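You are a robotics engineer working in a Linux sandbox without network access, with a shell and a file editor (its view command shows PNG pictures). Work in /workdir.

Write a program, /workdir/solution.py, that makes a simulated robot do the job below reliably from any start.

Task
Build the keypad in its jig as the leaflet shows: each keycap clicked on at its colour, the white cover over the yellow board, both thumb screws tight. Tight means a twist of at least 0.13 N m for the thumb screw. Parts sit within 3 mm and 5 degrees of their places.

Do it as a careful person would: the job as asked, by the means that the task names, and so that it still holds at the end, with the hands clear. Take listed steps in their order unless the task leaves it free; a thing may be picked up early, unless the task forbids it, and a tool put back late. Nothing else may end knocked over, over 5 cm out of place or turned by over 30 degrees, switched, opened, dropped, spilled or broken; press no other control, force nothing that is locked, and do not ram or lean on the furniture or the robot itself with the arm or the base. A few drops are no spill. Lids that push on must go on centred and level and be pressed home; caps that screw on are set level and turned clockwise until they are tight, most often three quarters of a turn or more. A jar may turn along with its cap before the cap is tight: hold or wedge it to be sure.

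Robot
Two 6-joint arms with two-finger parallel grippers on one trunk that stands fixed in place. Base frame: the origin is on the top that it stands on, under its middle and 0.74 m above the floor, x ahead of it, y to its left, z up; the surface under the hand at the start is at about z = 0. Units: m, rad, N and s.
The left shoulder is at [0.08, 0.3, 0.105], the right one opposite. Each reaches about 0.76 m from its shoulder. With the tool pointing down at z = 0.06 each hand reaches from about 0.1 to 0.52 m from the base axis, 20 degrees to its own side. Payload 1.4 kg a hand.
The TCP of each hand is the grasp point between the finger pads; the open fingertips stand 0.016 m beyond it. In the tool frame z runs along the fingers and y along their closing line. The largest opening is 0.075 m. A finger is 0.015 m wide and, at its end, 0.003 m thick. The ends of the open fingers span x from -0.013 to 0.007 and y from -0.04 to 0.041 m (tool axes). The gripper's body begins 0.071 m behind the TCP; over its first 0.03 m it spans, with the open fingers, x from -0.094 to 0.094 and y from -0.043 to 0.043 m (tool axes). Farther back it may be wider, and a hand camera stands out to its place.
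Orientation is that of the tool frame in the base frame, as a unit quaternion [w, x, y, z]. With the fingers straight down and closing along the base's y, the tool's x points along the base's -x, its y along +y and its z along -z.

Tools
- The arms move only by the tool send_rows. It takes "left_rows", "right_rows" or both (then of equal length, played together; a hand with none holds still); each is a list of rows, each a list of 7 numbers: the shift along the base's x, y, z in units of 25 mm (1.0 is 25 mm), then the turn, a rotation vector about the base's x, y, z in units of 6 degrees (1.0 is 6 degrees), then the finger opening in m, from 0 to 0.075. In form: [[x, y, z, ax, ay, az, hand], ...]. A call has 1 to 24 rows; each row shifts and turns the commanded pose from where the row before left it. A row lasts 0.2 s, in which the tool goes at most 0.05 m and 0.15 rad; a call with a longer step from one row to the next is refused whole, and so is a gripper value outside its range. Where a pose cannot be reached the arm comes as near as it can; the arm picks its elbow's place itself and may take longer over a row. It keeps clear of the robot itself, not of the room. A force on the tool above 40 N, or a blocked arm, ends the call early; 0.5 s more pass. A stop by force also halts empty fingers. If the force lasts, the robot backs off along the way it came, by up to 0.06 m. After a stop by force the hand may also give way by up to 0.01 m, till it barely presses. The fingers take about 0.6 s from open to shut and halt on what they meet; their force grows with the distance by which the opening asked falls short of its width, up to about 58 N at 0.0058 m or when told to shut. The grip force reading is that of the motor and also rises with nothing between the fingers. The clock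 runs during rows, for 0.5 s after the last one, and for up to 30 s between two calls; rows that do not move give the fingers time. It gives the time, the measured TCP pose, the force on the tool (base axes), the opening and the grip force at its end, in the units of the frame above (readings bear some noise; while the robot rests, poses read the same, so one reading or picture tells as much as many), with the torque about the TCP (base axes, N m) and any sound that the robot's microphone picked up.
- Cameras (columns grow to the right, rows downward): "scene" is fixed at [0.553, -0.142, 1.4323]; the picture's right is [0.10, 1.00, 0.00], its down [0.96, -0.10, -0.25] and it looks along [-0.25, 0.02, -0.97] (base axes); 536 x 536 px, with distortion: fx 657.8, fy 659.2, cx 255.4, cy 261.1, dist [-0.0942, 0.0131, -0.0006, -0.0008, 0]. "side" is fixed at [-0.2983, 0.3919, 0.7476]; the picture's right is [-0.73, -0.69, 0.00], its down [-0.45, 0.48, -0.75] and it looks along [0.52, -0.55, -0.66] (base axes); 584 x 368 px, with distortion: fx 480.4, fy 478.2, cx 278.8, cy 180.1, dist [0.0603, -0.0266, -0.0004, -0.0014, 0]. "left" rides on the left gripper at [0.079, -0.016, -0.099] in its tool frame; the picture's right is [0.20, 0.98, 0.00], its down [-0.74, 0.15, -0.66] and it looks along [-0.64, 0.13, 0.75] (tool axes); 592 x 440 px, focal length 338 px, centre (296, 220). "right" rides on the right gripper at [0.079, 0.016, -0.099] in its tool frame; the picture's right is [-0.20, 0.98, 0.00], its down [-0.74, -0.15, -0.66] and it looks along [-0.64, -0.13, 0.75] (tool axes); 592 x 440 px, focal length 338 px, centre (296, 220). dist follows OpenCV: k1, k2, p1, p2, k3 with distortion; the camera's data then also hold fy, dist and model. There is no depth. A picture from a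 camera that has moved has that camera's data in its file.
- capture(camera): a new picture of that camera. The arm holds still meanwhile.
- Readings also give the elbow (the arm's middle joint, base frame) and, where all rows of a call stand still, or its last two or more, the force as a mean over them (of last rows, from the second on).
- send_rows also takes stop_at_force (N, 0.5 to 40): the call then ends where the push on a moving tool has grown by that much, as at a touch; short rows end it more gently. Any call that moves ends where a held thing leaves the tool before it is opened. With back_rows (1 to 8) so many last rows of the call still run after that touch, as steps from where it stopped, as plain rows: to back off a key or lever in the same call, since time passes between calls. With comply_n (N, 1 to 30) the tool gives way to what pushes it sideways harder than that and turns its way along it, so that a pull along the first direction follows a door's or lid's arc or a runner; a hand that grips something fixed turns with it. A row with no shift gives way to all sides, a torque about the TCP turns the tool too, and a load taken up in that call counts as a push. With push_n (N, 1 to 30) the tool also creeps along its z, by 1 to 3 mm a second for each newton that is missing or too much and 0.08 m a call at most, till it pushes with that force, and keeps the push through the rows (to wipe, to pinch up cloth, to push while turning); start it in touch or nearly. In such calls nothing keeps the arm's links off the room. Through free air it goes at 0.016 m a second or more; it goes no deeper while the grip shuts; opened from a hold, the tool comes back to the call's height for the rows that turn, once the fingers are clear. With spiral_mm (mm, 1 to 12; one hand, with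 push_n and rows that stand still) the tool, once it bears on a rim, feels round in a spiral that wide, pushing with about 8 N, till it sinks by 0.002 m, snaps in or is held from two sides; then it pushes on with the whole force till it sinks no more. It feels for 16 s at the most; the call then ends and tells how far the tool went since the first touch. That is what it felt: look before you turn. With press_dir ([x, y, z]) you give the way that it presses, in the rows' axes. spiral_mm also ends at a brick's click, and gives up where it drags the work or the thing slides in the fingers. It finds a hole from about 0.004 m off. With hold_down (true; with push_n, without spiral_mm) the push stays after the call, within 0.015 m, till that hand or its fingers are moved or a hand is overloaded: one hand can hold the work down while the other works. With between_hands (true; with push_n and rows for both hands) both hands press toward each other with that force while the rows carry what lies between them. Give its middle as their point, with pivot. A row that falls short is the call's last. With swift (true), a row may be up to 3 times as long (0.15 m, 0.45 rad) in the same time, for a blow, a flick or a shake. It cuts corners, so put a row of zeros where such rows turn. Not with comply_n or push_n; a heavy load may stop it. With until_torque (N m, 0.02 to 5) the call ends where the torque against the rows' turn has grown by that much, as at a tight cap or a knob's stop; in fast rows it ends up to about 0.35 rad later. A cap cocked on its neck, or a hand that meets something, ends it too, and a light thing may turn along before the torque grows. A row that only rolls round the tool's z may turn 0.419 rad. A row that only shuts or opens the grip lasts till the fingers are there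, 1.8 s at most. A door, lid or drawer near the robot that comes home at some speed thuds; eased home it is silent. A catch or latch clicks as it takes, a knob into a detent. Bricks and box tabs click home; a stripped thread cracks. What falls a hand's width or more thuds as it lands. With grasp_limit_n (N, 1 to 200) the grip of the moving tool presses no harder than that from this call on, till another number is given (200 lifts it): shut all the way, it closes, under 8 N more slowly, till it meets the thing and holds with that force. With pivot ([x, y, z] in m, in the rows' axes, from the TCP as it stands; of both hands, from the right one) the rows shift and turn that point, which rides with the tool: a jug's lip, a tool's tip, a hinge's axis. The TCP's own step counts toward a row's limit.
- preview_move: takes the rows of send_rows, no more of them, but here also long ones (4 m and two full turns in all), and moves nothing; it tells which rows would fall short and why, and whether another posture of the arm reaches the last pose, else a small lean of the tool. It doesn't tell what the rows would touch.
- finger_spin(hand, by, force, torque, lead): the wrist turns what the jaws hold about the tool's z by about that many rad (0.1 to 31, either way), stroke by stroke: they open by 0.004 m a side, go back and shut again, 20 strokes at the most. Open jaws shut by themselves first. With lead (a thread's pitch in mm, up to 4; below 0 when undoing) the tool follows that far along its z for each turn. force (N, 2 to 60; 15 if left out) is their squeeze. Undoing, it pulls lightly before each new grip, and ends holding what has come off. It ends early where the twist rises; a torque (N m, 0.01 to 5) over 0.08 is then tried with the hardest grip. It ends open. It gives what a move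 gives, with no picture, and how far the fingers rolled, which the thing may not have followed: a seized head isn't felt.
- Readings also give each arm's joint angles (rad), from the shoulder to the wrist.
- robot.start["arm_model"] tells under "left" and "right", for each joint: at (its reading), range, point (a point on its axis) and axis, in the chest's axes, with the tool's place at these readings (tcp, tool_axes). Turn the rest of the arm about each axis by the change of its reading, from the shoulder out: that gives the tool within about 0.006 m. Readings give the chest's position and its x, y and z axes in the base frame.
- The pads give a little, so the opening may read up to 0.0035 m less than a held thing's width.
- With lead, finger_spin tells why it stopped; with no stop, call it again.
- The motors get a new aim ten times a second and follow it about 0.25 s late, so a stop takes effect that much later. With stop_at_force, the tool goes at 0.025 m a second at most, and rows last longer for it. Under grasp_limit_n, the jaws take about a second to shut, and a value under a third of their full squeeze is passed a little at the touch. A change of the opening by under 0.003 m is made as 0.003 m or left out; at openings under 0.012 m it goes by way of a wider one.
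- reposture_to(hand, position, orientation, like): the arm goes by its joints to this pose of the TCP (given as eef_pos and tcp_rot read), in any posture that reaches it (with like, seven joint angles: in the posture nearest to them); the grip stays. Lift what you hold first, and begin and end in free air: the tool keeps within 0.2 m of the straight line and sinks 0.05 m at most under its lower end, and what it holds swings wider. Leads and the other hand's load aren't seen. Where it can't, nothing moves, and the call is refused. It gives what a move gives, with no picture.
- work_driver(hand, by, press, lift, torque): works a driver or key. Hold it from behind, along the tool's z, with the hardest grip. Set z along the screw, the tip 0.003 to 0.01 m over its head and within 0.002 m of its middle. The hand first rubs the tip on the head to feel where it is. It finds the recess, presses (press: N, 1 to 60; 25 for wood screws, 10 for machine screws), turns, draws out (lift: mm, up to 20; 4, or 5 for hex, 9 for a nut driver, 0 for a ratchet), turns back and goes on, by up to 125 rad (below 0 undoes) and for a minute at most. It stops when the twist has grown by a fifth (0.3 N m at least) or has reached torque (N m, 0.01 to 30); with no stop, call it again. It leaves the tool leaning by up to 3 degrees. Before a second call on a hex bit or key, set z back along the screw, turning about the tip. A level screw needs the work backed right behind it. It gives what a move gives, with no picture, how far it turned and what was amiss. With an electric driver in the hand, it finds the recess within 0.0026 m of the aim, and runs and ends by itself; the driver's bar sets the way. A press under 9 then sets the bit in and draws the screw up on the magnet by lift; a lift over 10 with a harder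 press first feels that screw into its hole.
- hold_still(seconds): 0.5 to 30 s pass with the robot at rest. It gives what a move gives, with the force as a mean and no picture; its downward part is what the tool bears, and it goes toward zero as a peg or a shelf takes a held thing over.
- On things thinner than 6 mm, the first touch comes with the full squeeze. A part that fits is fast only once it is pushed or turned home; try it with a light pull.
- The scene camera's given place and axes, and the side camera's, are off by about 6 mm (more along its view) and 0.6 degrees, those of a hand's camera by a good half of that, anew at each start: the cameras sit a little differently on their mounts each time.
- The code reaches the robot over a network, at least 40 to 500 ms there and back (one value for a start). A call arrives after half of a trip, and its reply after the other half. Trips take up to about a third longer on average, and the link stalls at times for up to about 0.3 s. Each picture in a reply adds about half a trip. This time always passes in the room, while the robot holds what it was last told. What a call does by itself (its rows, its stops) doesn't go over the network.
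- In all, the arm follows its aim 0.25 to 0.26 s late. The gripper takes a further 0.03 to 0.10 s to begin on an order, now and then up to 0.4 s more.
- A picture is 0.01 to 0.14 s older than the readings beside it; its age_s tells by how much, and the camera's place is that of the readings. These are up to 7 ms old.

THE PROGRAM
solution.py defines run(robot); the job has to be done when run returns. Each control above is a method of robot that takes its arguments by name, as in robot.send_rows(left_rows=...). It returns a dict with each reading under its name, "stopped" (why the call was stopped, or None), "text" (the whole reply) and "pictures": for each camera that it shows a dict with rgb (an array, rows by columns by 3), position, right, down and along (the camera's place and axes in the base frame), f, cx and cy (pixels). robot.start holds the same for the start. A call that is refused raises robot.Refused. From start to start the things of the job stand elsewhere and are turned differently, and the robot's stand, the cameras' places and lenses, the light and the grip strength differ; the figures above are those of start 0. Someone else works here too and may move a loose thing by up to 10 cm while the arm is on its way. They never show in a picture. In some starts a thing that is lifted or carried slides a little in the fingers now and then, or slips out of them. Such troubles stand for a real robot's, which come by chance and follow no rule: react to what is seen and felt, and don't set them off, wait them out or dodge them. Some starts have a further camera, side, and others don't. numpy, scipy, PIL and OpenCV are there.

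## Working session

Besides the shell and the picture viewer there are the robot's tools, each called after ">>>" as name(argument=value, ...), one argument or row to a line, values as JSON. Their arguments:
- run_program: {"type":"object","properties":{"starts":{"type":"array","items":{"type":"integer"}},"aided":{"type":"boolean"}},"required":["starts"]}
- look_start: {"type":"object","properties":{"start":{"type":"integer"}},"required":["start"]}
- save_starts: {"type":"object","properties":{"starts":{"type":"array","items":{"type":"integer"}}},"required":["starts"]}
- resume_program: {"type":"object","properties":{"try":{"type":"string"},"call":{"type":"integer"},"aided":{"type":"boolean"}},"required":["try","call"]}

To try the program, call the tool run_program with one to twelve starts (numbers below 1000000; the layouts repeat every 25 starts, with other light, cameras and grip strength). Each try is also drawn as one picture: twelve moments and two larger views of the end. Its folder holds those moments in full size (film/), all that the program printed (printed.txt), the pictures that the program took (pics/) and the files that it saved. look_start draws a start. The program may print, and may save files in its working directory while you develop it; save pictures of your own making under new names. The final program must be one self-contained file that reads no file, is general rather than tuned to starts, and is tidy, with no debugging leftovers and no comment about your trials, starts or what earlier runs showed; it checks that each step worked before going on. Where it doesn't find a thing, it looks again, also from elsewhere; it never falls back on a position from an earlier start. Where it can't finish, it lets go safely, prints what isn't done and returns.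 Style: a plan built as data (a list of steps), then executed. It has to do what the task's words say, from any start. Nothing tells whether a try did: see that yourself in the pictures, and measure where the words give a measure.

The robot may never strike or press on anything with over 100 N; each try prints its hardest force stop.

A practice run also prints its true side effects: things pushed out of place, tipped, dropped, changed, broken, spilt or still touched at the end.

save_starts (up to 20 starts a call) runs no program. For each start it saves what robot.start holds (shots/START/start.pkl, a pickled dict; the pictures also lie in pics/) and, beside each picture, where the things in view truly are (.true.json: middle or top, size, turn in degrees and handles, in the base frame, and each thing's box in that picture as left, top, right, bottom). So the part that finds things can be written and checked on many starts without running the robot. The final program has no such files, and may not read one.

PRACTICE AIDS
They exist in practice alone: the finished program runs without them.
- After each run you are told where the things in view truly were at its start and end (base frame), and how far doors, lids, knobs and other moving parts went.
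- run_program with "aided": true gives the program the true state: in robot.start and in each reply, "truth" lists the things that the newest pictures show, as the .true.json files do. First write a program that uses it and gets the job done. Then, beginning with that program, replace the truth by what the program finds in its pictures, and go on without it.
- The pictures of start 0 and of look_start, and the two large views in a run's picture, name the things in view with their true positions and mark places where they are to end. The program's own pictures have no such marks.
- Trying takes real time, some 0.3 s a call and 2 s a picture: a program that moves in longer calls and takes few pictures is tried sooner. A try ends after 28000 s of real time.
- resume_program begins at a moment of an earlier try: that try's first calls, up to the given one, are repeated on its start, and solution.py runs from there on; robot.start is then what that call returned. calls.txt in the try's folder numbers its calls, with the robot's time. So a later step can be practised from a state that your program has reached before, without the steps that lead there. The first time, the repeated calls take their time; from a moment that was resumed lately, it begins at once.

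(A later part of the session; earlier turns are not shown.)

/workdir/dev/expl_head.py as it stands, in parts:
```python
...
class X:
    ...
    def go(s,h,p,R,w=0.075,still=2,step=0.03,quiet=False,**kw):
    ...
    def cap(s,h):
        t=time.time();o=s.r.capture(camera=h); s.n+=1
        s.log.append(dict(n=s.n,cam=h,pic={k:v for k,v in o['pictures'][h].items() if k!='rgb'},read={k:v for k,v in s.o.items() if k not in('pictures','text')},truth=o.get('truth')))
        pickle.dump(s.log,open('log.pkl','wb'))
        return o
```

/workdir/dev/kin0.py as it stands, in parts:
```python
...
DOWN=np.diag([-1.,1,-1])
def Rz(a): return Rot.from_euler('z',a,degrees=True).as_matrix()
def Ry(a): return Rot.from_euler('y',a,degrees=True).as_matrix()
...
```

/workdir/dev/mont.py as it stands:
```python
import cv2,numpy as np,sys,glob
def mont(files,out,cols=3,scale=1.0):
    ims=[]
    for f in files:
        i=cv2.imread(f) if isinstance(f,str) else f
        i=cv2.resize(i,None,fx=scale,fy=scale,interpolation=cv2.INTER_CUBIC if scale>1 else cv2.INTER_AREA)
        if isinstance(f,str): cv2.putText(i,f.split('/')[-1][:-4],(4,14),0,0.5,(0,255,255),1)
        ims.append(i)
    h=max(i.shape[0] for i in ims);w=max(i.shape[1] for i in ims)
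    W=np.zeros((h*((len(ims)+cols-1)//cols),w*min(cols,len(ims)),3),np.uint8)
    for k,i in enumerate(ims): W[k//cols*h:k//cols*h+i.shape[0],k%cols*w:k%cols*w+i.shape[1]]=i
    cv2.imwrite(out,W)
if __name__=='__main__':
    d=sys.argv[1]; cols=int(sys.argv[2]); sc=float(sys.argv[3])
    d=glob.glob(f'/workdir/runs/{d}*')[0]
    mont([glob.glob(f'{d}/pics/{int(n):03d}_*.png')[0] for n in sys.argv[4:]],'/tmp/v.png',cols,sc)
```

View /tmp/v.png

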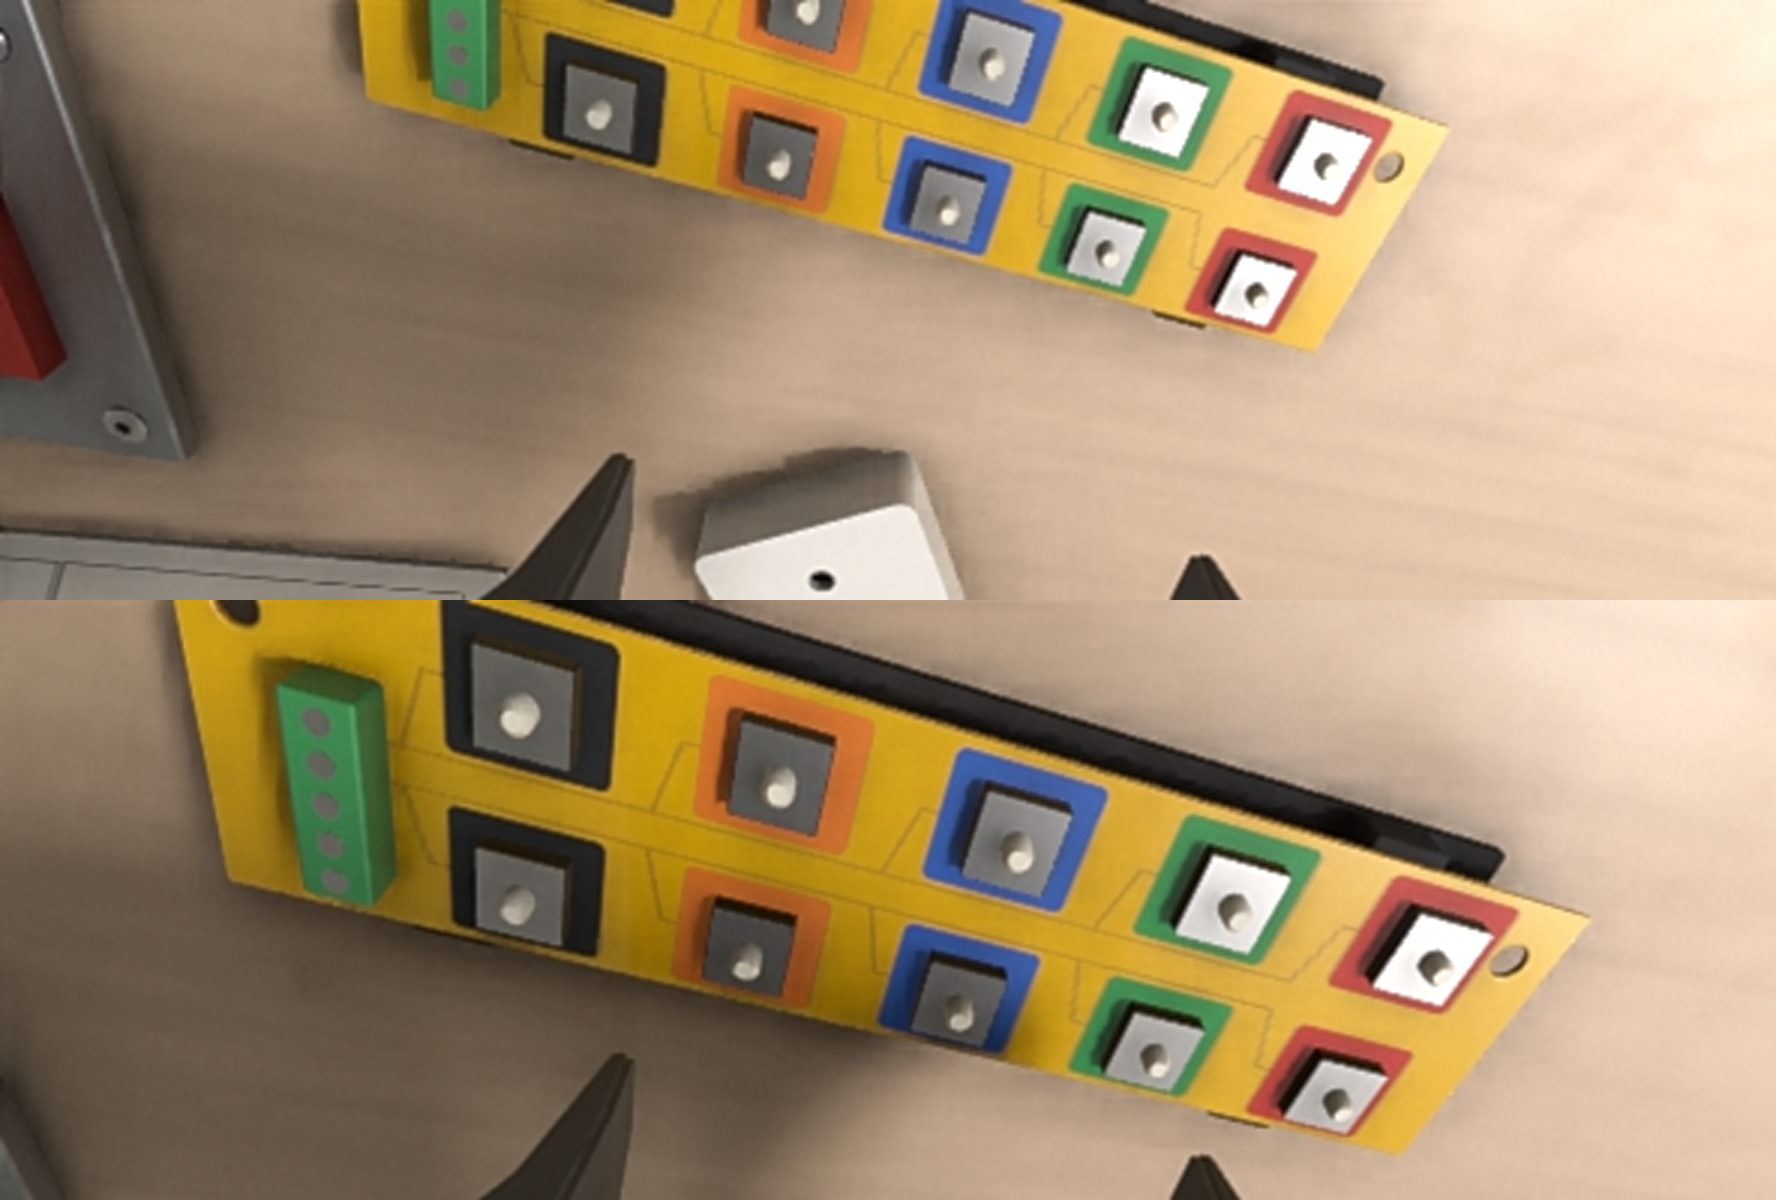

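```bash
cd /workdir && cat > /tmp/body.py <<'E'
def run(robot):
    x=X(robot); cap=x.cap
    def v(h,p,yaw,lean=0):
        o0=x.o
        o=x.go(h,p,Rz(yaw)@Ry(-lean)@DOWN,w=0.0,quiet=True,step=0.04)
        if o is not o0: cap(h)
    L='left';R='right'
    x.go(L,[0.33,0.25,0.13],DOWN,w=0,quiet=True)
    # board
    for p,y in (([0.27,0.175,0.09],0),([0.28,0.2,0.055],20),([0.28,0.14,0.055],-30),([0.28,0.16,0.07],-80),([0.28,0.22,0.06],-100),([0.27,0.13,0.06],-110),([0.27,0.2,0.1],50)): v(L,p,y)
    # cover
    x.go(L,[0.36,0.22,0.12],DOWN,w=0,quiet=True)
    for p,y in (([0.45,0.22,0.10],-50),([0.43,0.20,0.06],-60),([0.48,0.25,0.06],-60),([0.46,0.22,0.09],20),([0.42,0.2,0.06],30),([0.46,0.22,0.08],80)): v(L,p,y)
    # case
    x.go(L,[0.3,0.15,0.13],DOWN,w=0,quiet=True)
    for p,y in (([0.16,0.02,0.14],-10),([0.15,0.08,0.07],0),([0.16,0.0,0.07],-20),([0.17,-0.08,0.07],-30),([0.15,0.07,0.09],-90),([0.16,-0.08,0.07],-90),([0.15,0.07,0.07],-130),([0.15,0.0,0.1],-150)): v(L,p,y)
    x.go(L,[0.25,0.05,0.13],Rz(-40)@DOWN,w=0,quiet=True)
    # jig
    for p,y,l in (([0.33,0.0,0.09],-45,5),([0.33,0.0,0.05],-90,0),([0.35,-0.06,0.12],-50,15),([0.33,0.0,0.05],0,0)): v(L,p,y,l)
    x.go(L,[0.3,0.3,0.13],DOWN,w=0,quiet=True)
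    x.go(R,[0.3,-0.35,0.13],DOWN,w=0,quiet=True)
    for p,y,l in (([0.32,-0.12,0.15],0,0),([0.33,-0.2,0.05],0,0),([0.33,-0.2,0.05],60,0),([0.33,-0.16,0.12],80,0),([0.33,-0.02,0.05],80,0),([0.33,-0.03,0.06],20,0),([0.33,-0.03,0.08],130,0),([0.33,-0.22,0.07],-70,0)): v(R,p,y,l)
    x.go(R,[0.25,-0.15,0.13],DOWN,w=0,quiet=True)
    for p,y,l in (([0.16,-0.03,0.13],20,0),([0.16,-0.08,0.07],70,0),([0.15,0.06,0.07],90,0),([0.16,-0.08,0.07],140,0)): v(R,p,y,l)
    x.go(R,[0.3,-0.3,0.13],DOWN,w=0,quiet=True)
    for p,y,l in (([0.42,-0.42,0.055],0,0),([0.405,-0.42,0.055],-70,0),([0.405,-0.42,0.055],60,0),([0.25,-0.38,0.045],0,0),([0.25,-0.38,0.12],-50,0)): v(R,p,y,l)
    x.go(R,[0.3,-0.5,0.13],DOWN,w=0,quiet=True)
    cap('scene');cap('side')
E
cat dev/kin0.py dev/expl_head.py /tmp/body.py > solution.py
```

```text
(no output)
```

>>> run_program(
  starts=[0],
  aided=true,
)

```text
start 0: the program ran to its end; ended at 137 s after 94 calls; force stops 0; side effects: none; picture: runs/006_start0/film.png
truly, at the start (base frame, m): grey keypad case middle [0.152, -0.003, 0.016], turned 98.0 degrees; yellow keypad board middle [0.274, 0.174, 0.019], turned -94.0 degrees; white keypad cover middle [0.471, 0.225, 0.011], turned 29.0 degrees; red keycap middle [0.161, -0.446, 0.008], turned -144.0 degrees; red keycap middle [0.241, -0.195, 0.008], turned -109.0 degrees; green keycap middle [0.301, -0.306, 0.008], turned -171.0 degrees; green keycap middle [0.229, -0.357, 0.008], turned -108.0 degrees; blue keycap middle [0.228, -0.473, 0.008], turned 93.0 degrees; blue keycap middle [0.336, -0.391, 0.008], turned -92.0 degrees; orange keycap middle [0.237, -0.293, 0.008], turned 78.0 degrees; orange keycap middle [0.275, -0.534, 0.008], turned 47.0 degrees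; black keycap middle [0.239, -0.396, 0.008], turned 169.0 degrees; black keycap middle [0.201, -0.437, 0.008], turned 121.0 degrees; thumb screw middle [0.412, -0.399, 0.017], turned -105.0 degrees; thumb screw middle [0.401, -0.441, 0.017], turned -105.0 degrees; board rest middle [0.274, 0.174, 0.007], turned -94.0 degrees
truly, at the end (base frame, m): grey keypad case middle [0.152, -0.003, 0.016], turned 98.0 degrees; yellow keypad board middle [0.274, 0.174, 0.019], turned -94.0 degrees; white keypad cover middle [0.471, 0.225, 0.011], turned 29.0 degrees; red keycap middle [0.161, -0.446, 0.008], turned -144.0 degrees; red keycap middle [0.241, -0.195, 0.008], turned -109.0 degrees; green keycap middle [0.301, -0.306, 0.008], turned -171.0 degrees; green keycap middle [0.229, -0.357, 0.008], turned -108.0 degrees; blue keycap middle [0.228, -0.473, 0.008], turned 93.0 degrees; blue keycap middle [0.336, -0.391, 0.008], turned -92.0 degrees; orange keycap middle [0.237, -0.293, 0.008], turned 78.0 degrees; orange keycap middle [0.275, -0.534, 0.008], turned 47.0 degrees; black keycap middle [0.239, -0.396, 0.008], turned 169.0 degrees; black keycap middle [0.201, -0.437, 0.008], turned 121.0 degrees; thumb screw middle [0.412, -0.399, 0.017], turned -105.0 degrees; thumb screw middle [0.401, -0.441, 0.017], turned -105.0 degrees; screw block middle [0.407, -0.42, 0.007], turned -105.0 degrees
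SKIP infeasible right [ 0.33 -0.22  0.07] [ 0.13  0.08  1.96  1.1   1.57 -4.93] -2.867219758060348
```

```bash
cd /workdir; ls runs; cd runs/006*/pics; ls *.png | tr '\n' ' '; cd /workdir; python3 - <<'E'
import sys,glob; sys.path.insert(0,'dev')
from mont import mont
f=sorted(glob.glob('runs/006*/pics/*.png'))[4:]
mont(f,'/tmp/v.png',6,0.5)
E
```

```text
003_start3
004_start0
005_start0
006_start0
000_left.png 000_right.png 000_scene.png 000_side.png 003_left.png 006_left.png 008_left.png 011_left.png 013_left.png 015_left.png 019_left.png 023_left.png 025_left.png 027_left.png 030_left.png 032_left.png 034_left.png 038_left.png 040_left.png 043_left.png 045_left.png 047_left.png 050_left.png 052_left.png 055_left.png 059_left.png 061_left.png 064_left.png 066_left.png 071_right.png 074_right.png 076_right.png 078_right.png 081_right.png 083_right.png 086_right.png 090_right.png 092_right.png 095_right.png 097_right.png 101_right.png 103_right.png 106_right.png 108_right.png 110_right.png 113_scene.png 114_side.png 
```

View /tmp/v.png

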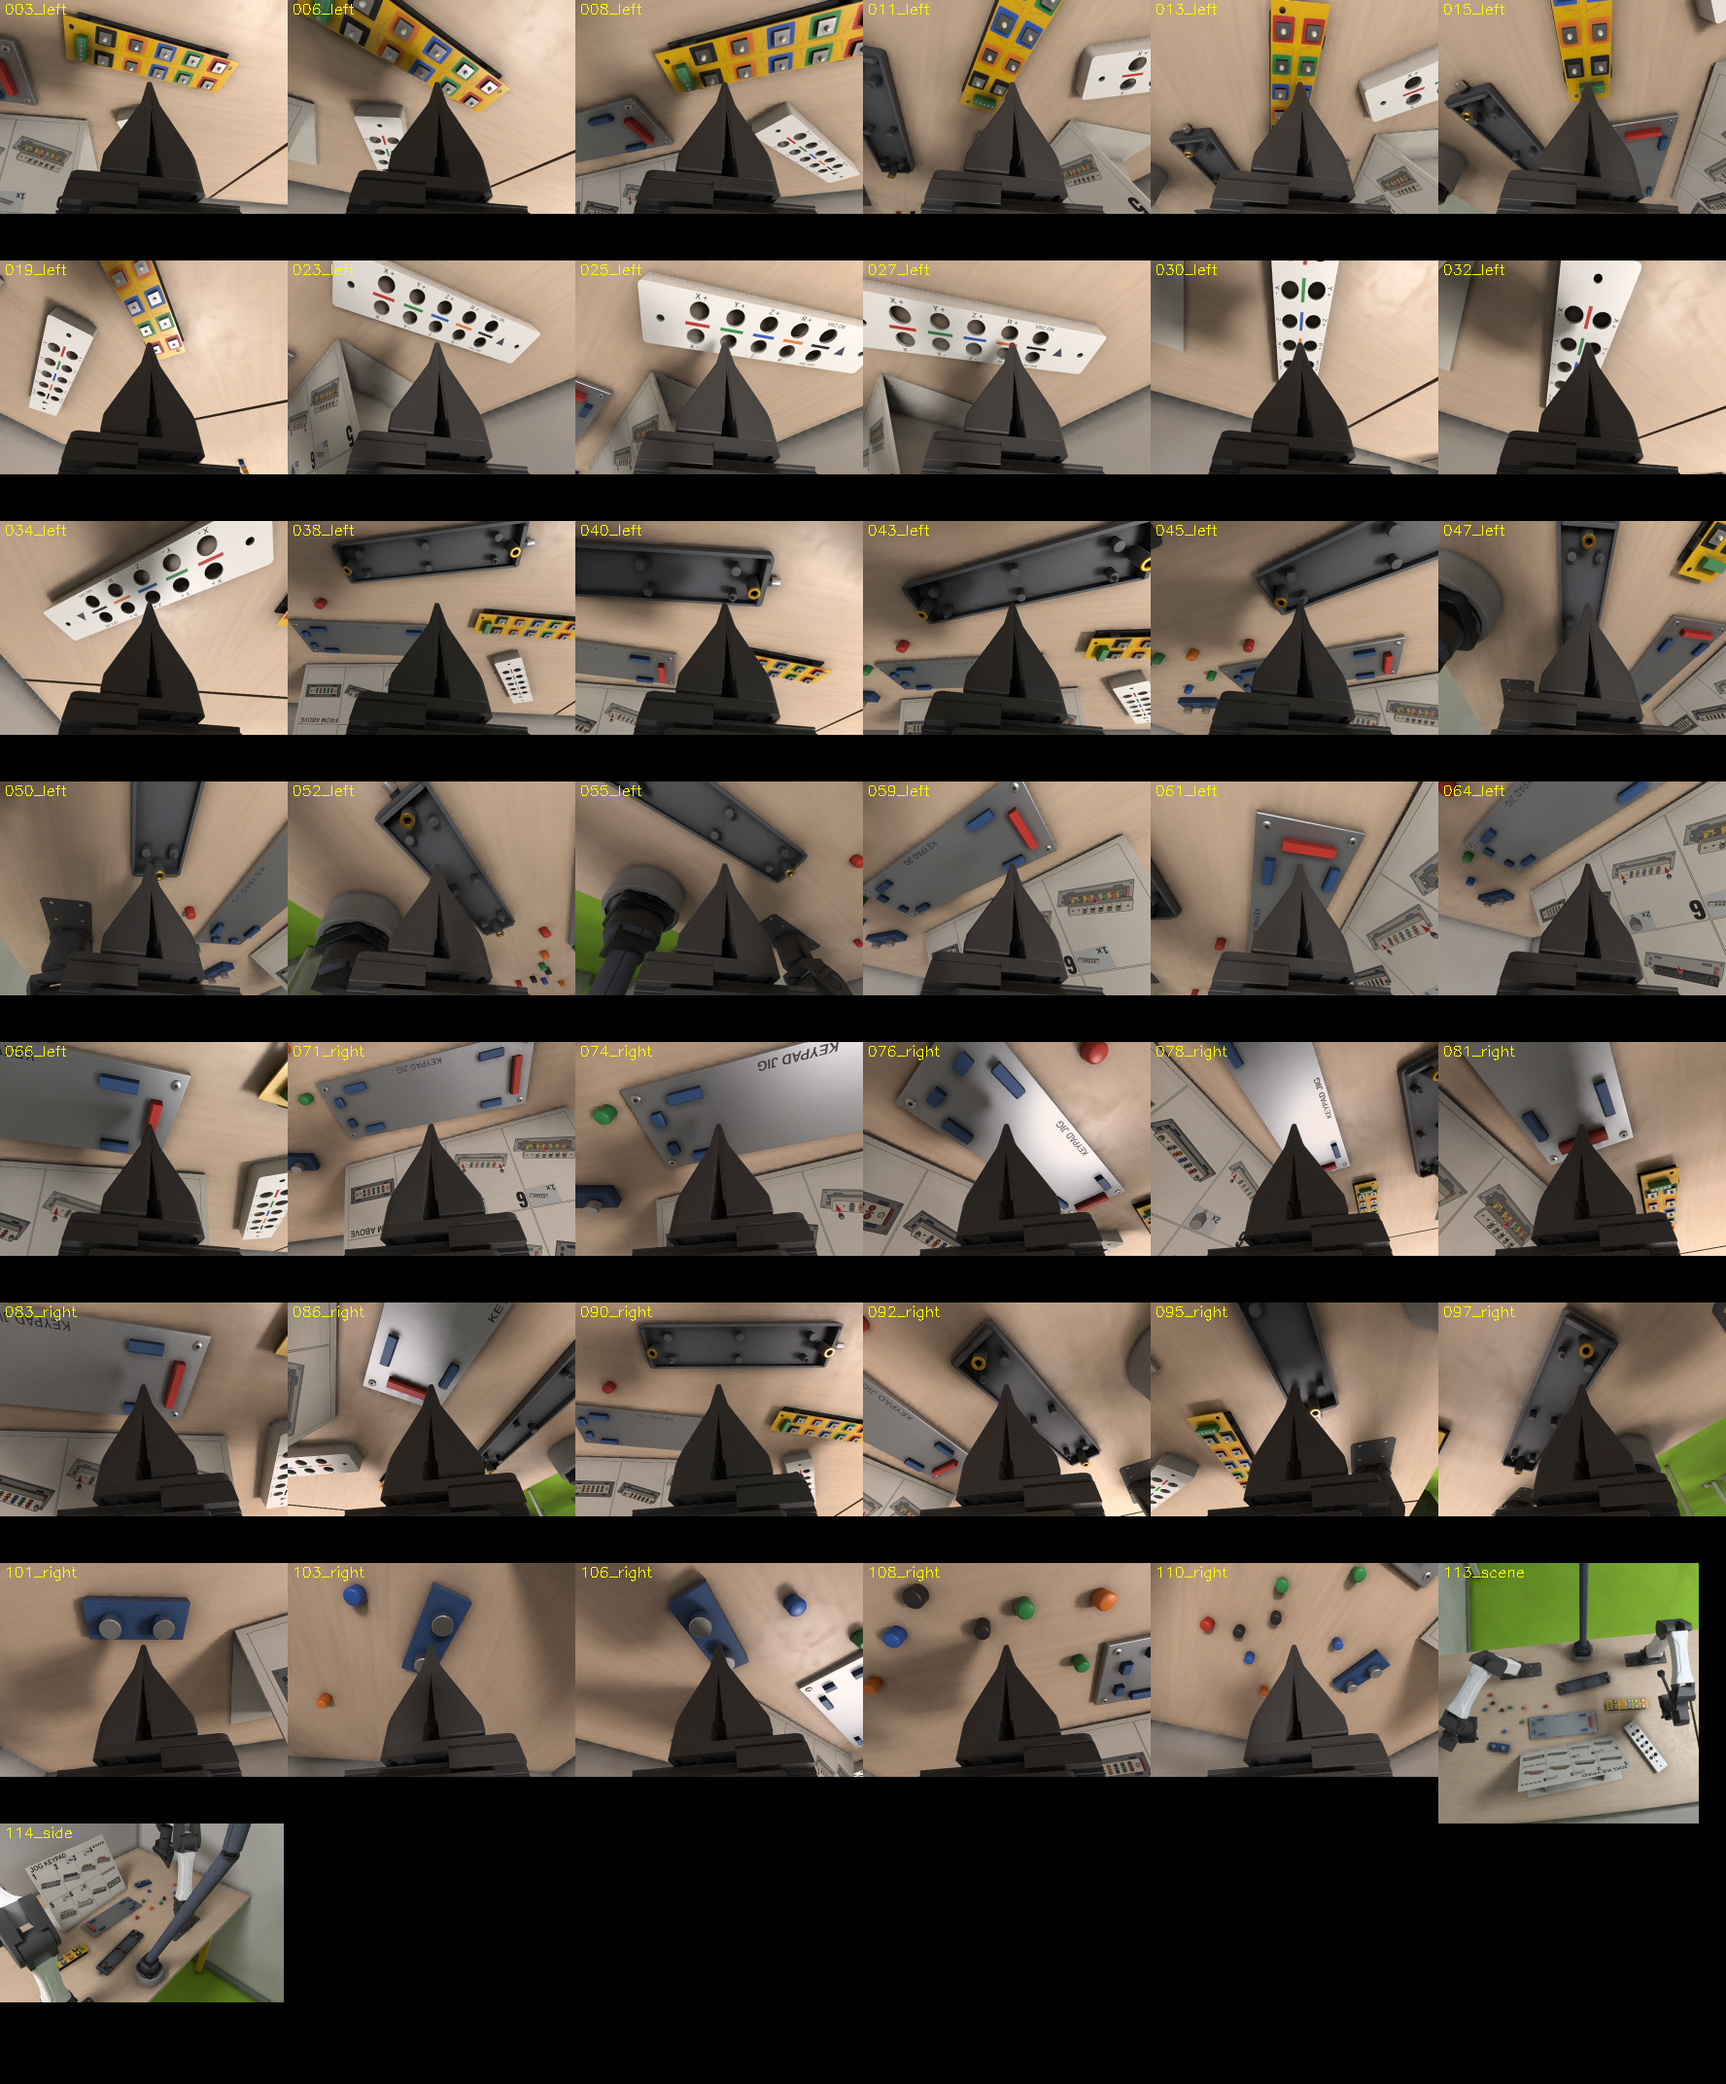

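```bash
cd /workdir && python3 - <<'E'
import cv2,numpy as np
out=[]
for n,(x0,y0,x1,y1) in {'003_left':(60,0,560,200),'023_left':(60,0,560,220),'071_right':(30,0,530,200),'090_right':(80,20,580,150)}.items():
    im=cv2.imread(f'runs/006_start0/pics/{n}.png')[y0:y1,x0:x1]
    im=cv2.resize(im,None,fx=3,fy=3,interpolation=cv2.INTER_CUBIC)
    if n=='090_right': im=(255*(im/255.)**0.6).astype(np.uint8)
    out.append(im)
cv2.imwrite('/tmp/v.png',np.vstack(out[:2]));cv2.imwrite('/tmp/v1.png',np.vstack(out[2:]))
E
```

```text
(no output)
```

View /tmp/v.png

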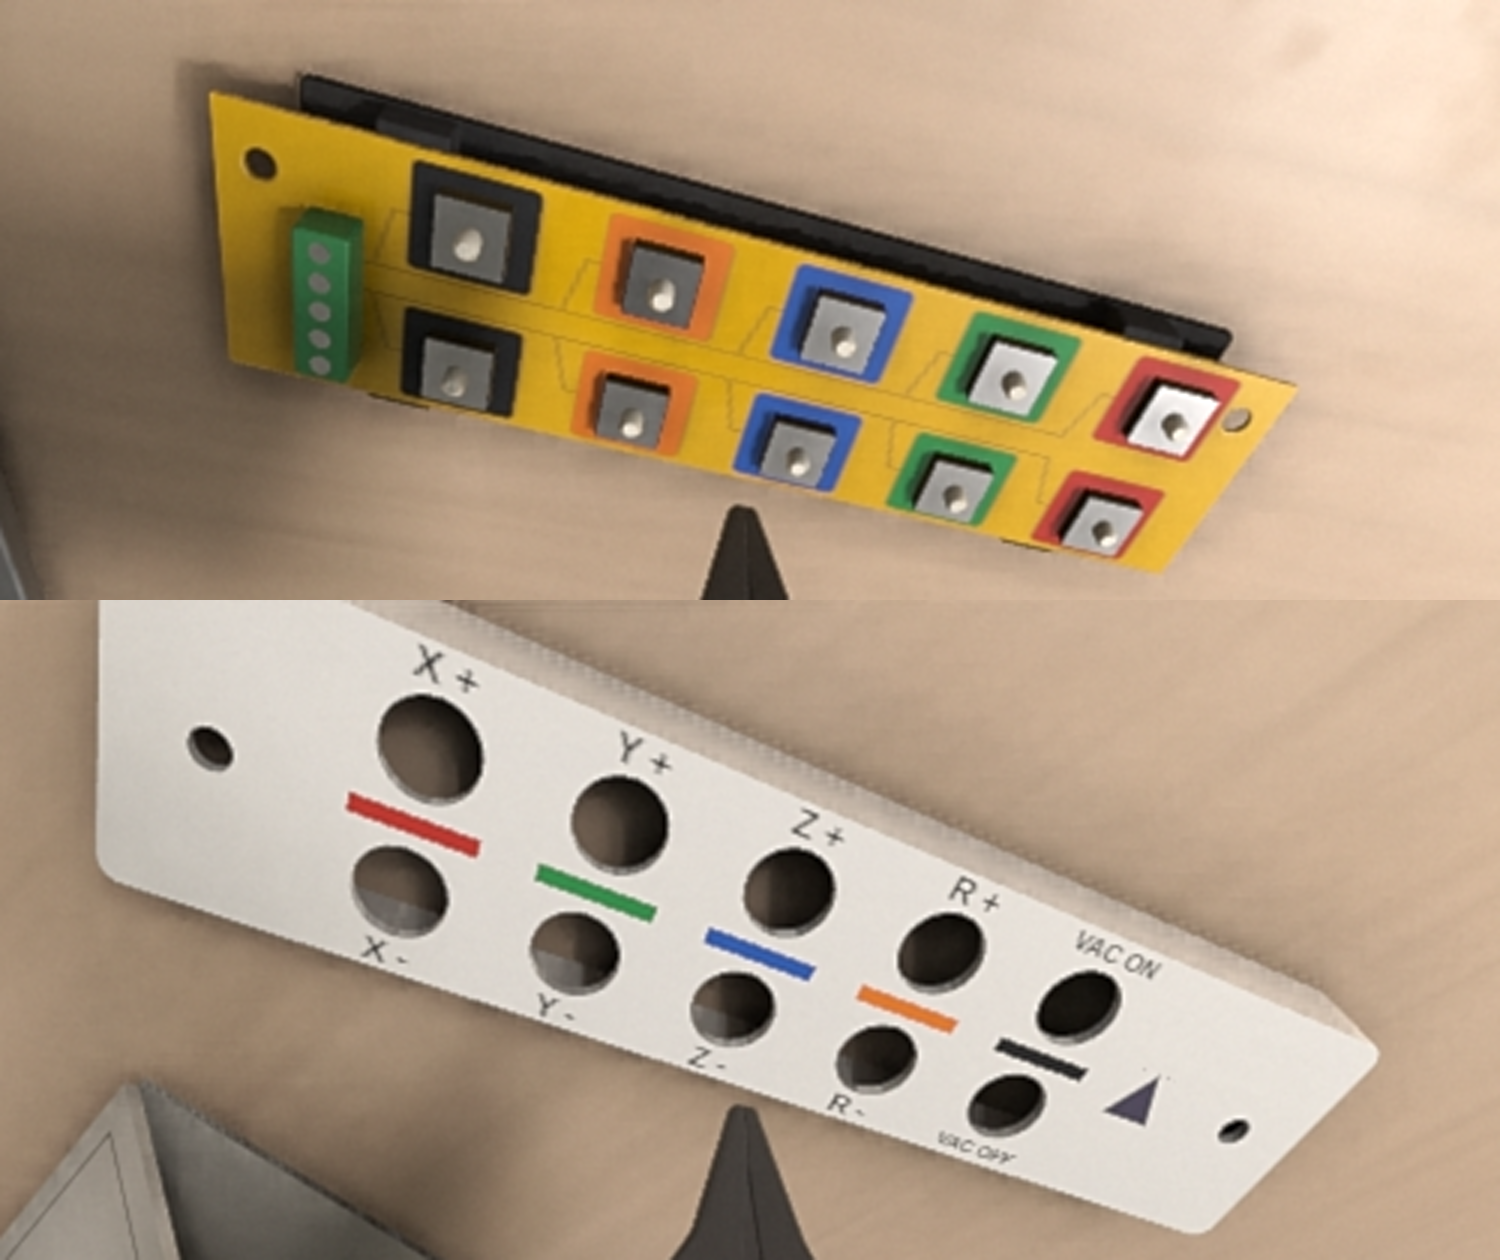

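View /tmp/v1.png

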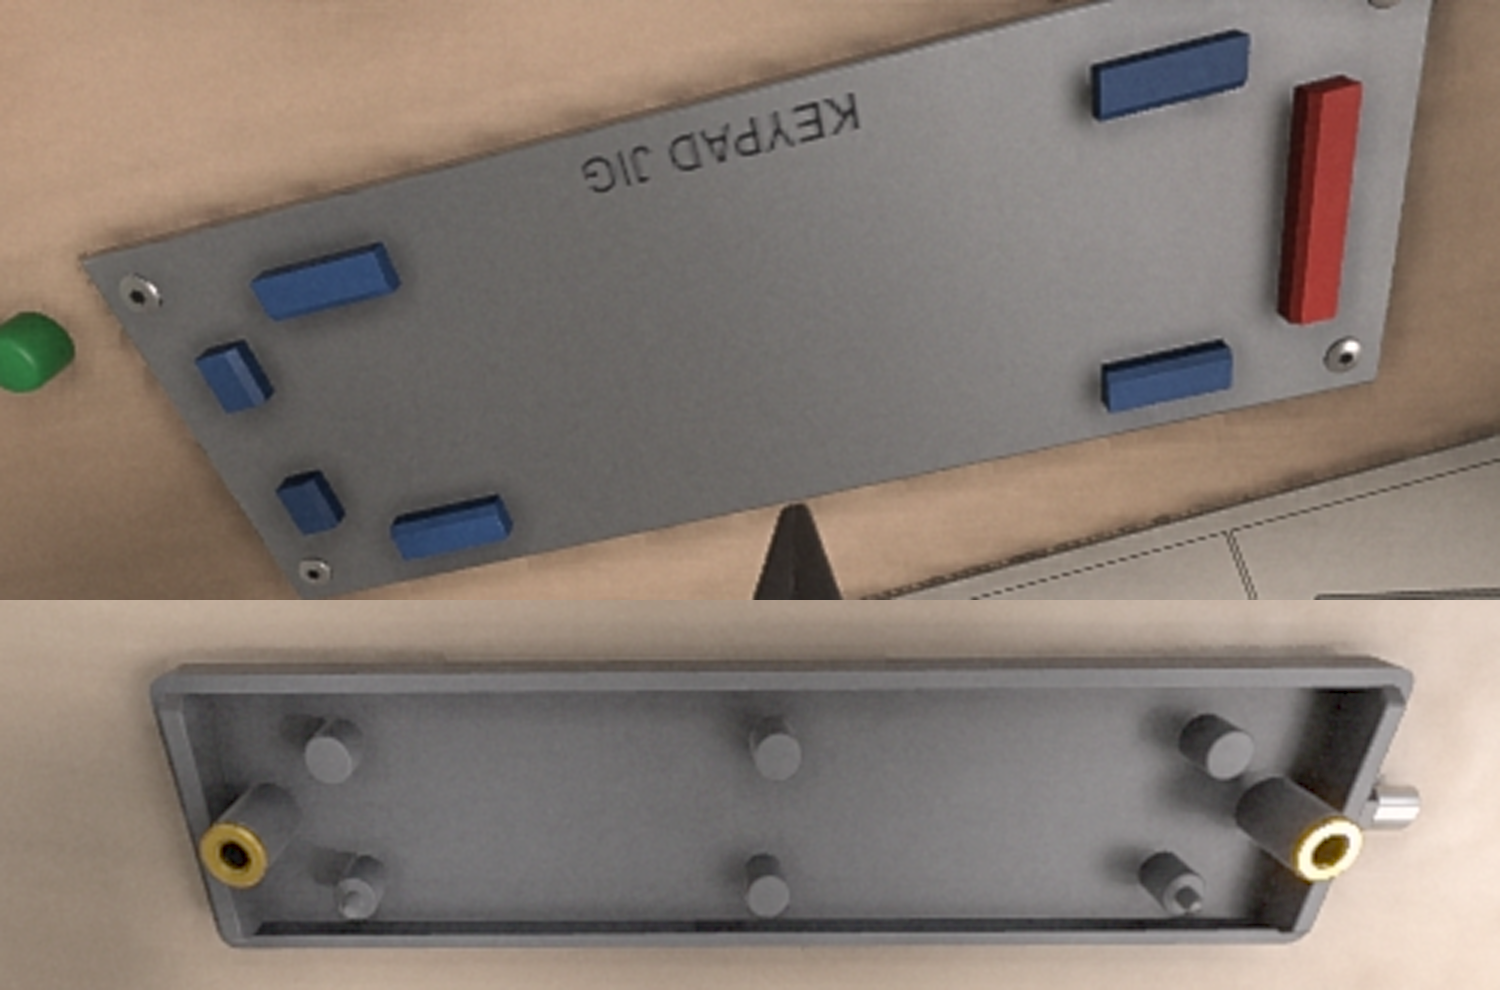

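```bash
cd /workdir && cat > /tmp/m1.py <<'E'
import cv2,numpy as np,json,sys
sys.path.insert(0,'dev')
from kin0 import *
np.set_printoptions(precision=1,suppress=True,linewidth=150)
K=np.array([[337.7,0,295.5],[0,337.7,219.5],[0,0,1]])
def px(p,off): return (np.array(p,float)+0.5)/3-0.5+off
def pnp(P,U):
    _,r,t=cv2.solvePnP(np.array(P,float),U,K,None,flags=cv2.SOLVEPNP_SQPNP); r,t=cv2.solvePnPRefineLM(np.array(P,float),U,K,None,r,t)
    R=cv2.Rodrigues(r)[0]; print('res',np.abs(cv2.projectPoints(np.array(P,float),r,t,K,None)[0][:,0]-U).max()); return R.T,(-R.T@t).ravel()
def back(R,c,U,z):
    d=np.c_[(U-K[:2,2])/337.7,np.ones(len(U))]@R.T; return c+d*((z-c[2])/d[:,2])[:,None]
def cam(n):
    j=json.load(open(f'runs/006_start0/pics/{n}.json')); return np.array([j['right'],j['down'],j['along']]).T,np.array(j['position'])*1000
o=np.array([60,0])
R,c=pnp([[95,-23,0],[-95,-23,0],[-95,23,0],[95,23,0]],px([[210,92],[1298,384],[1160,574],[229,358]],o))
R0,c0=cam('003_left'); print('cam err',Rz(-94)@c+[274,174,14.6]-c0,np.degrees(Rot.from_matrix(Rz(-94)@R@R0.T).as_rotvec()))
print('holes',back(R,c,px([[260,163],[1238,419]],o),0))
print('black sq',back(R,c,px([[413,159],[543,193],[529,295],[408,264],[404,307],[523,337],[513,418],[400,390]],o),0))
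print('red sq',back(R,c,px([[1139,355],[1242,380],[1187,462],[1092,438],[1077,470],[1165,491],[1120,559],[1031,537]],o),0))
for z in (3,4): print('sw top',z,back(R,c,px([[430,193],[511,214],[502,286],[425,266],[1153,387],[1222,404],[1188,456],[1124,440]],o),z))
for z in (8,10.4): print('stem',z,back(R,c,px([[466,247],[1176,429],[1105,536]],o),z),'conn',back(R,c,px([[295,225],[349,238],[345,380],[296,370]],o),z))
# cover
o=np.array([60,-200])
R0,c0=cam('023_left'); Rc=Rz(-29)@R0; cc=Rz(-29)@(c0-[471,225,23])
pts=px([[210,748],[1234,1131],[430,748],[620,825],[789,892],[942,952],[1078,1007],[400,891],[575,953],[733,1008],[877,1058],[1007,1105]],o)
print(back(Rc,cc,pts,0))
H=cv2.findHomography(px([[430,748],[620,825],[789,892],[942,952],[1078,1007],[400,891],[575,953],[733,1008],[877,1058],[1007,1105]],o),np.array([[x,y] for y in (12,-12) for x in (-72,-42,-12,18,48)],float))[0]
f=lambda p:cv2.perspectiveTransform(px(p,o)[None],H)[0]
print('H',f([[210,748],[1234,1131],[96,800],[600,1045],[800,802],[1300,1148],[349,792],[480,842],[477,857],[346,808],[1103,1112],[1159,1075],[1145,1126],[377,745],[483,752]]))
o=np.array([30,0]); R0,c0=cam('071_right')
print('jig',back(R0,c0,px([[80,260],[1378,379],[140,294],[314,572],[1343,356]],o),6))
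print(back(R0,c0,px([[252,280],[385,250],[400,287],[272,321],[1098,67],[1249,38],[1247,82],[1100,121],[392,530],[505,505],[513,530],[405,560],[1107,382],[1233,355],[1230,385],[1110,412],[1310,93],[1361,83],[1336,320],[1292,324],[198,362],[228,355],[257,405],[227,413]],o),15))
o=np.array([80,20-200]); R0,c0=cam('090_right'); Rc=Rz(-98)@R0; cc=Rz(-98)@(c0-[152,-3,0])
print('case',back(Rc,cc,px([[233,855],[1328,848]],o),31),back(Rc,cc,px([[147,678],[1418,673],[1300,942],[225,946]],o),12),back(Rc,cc,px([[328,758],[778,756],[1229,753],[355,898],[768,895],[1185,895]],o),14))
E
python3 /tmp/m1.py | tr -d '\n' | sed 's/  */ /g'
```

```text
res 0.5135518929327247cam err [-2.9 -4. -5.8] [-1. -3.5 -1. ]holes [[ 87.9 -14.1 0. ] [-88.9 -13.9 0. ]]black sq [[ 63.9 -21. 0. ] [ 43. -21.1 0. ] [ 43.1 -3.4 0. ] [ 63.9 -3.5 0. ] [ 64.3 4.5 0. ] [ 43.1 4.6 0. ] [ 43. 21.6 0. ] [ 64.3 21.2 0. ]]red sq [[-64.4 -20.7 0. ] [-84.9 -21.1 0. ] [-85. -3.1 0. ] [-64.8 -3.2 0. ] [-65.6 4.1 0. ] [-84.6 3.9 0. ] [-84.9 21.5 0. ] [-64.4 21.2 0. ]]sw top 3 [[ 60.4 -17.6 3. ] [ 47.4 -17.7 3. ] [ 47.5 -5.3 3. ] [ 60.5 -5.4 3. ] [-68.5 -16.9 3. ] [-82.3 -17.1 3. ] [-82.5 -5.8 3. ] [-69.2 -5.8 3. ]]sw top 4 [[ 60.2 -18. 4. ] [ 47.2 -18.1 4. ] [ 47.3 -5.7 4. ] [ 60.3 -5.8 4. ] [-67.9 -17.3 4. ] [-81.6 -17.5 4. ] [-81.9 -6.3 4. ] [-68.6 -6.3 4. ]]stem 8 [[ 53.2 -12.6 8. ] [-74. -12.6 8. ] [-73.9 12.2 8. ]] conn [[80.1 -9.1 8. ] [71.6 -9.2 8. ] [72.1 16.8 8. ] [80.6 17.1 8. ]]stem 10.4 [[ 52.8 -13.7 10.4] [-72.6 -13.7 10.4] [-72.4 10.7 10.4]] conn [[ 79.3 -10.3 10.4] [ 71. -10.4 10.4] [ 71.5 15.3 10.4] [ 79.8 15.5 10.4]][[-108.8 6.1 0. ] [ 97.8 12.7 0. ] [ -75.9 20.1 0. ] [ -43.3 20.8 0. ] [ -11.6 21.7 0. ] [ 19.5 22.7 0. ] [ 49.7 23.4 0. ] [ -75.5 -5.2 0. ] [ -43.2 -4.1 0. ] [ -11.6 -2.8 0. ] [ 19.4 -1.6 0. ]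 [ 49.7 -0.7 0. ]]H [[-101.9 -0.2] [ 97.1 -0.3] [-117.1 -14.6] [ -32.2 -28.3] [ -16.8 26.1] [ 114. 1.3] [ -82.1 1. ] [ -61.8 0.9] [ -61.6 -1.7] [ -82.1 -1.6] [ 67.7 -6.4] [ 72.6 5.2] [ 78.3 -6.1] [ -79.4 9.6] [ -64.6 14.6]]jig [[ 291.7 -282.9 6. ] [ 385.3 22.6 6. ] [ 301.7 -274.1 6. ] [ 385.4 -274.7 6. ] [ 376.9 12.7 6. ]][[ 301.7 -240.9 15. ] [ 301.5 -208.2 15. ] [ 309.9 -208.6 15. ] [ 311.4 -241.5 15. ] [ 296.7 -50.2 15. ] [ 297.5 -20.4 15. ] [ 305.5 -20.1 15. ] [ 306.9 -49.8 15. ] [ 371.5 -240.6 15. ] [ 370.2 -207.4 15. ] [ 378.2 -208.3 15. ] [ 381.5 -241.5 15. ] [ 367. -48.3 15. ] [ 366.1 -18.1 15. ] [ 374.1 -18.2 15. ] [ 375.5 -47.6 15. ] [ 310.2 -7. 15. ] [ 310.4 3.1 15. ] [ 362. 5.4 15. ] [ 360.9 -4.9 15. ] [ 317.1 -264.3 15. ] [ 316.9 -256.3 15. ] [ 330.2 -256.5 15. ] [ 330.7 -265. 15. ]]case [[-106.9 -5.7 31. ] [ 109.8 -1.4 31. ]] [[-122.3 21.5 12. ] [ 124.8 25.9 12. ] [ 126.7 -30.9 12. ] [-121.7 -35. 12. ]] [[-89.6 7.6 14. ] [ 1.3 9.3 14. ] [ 92.6 11.1 14. ] [-89.3 -22.1 14. ] [ 2.1 -20.2 14. ] [ 94.7 -19. 14. ]]
```

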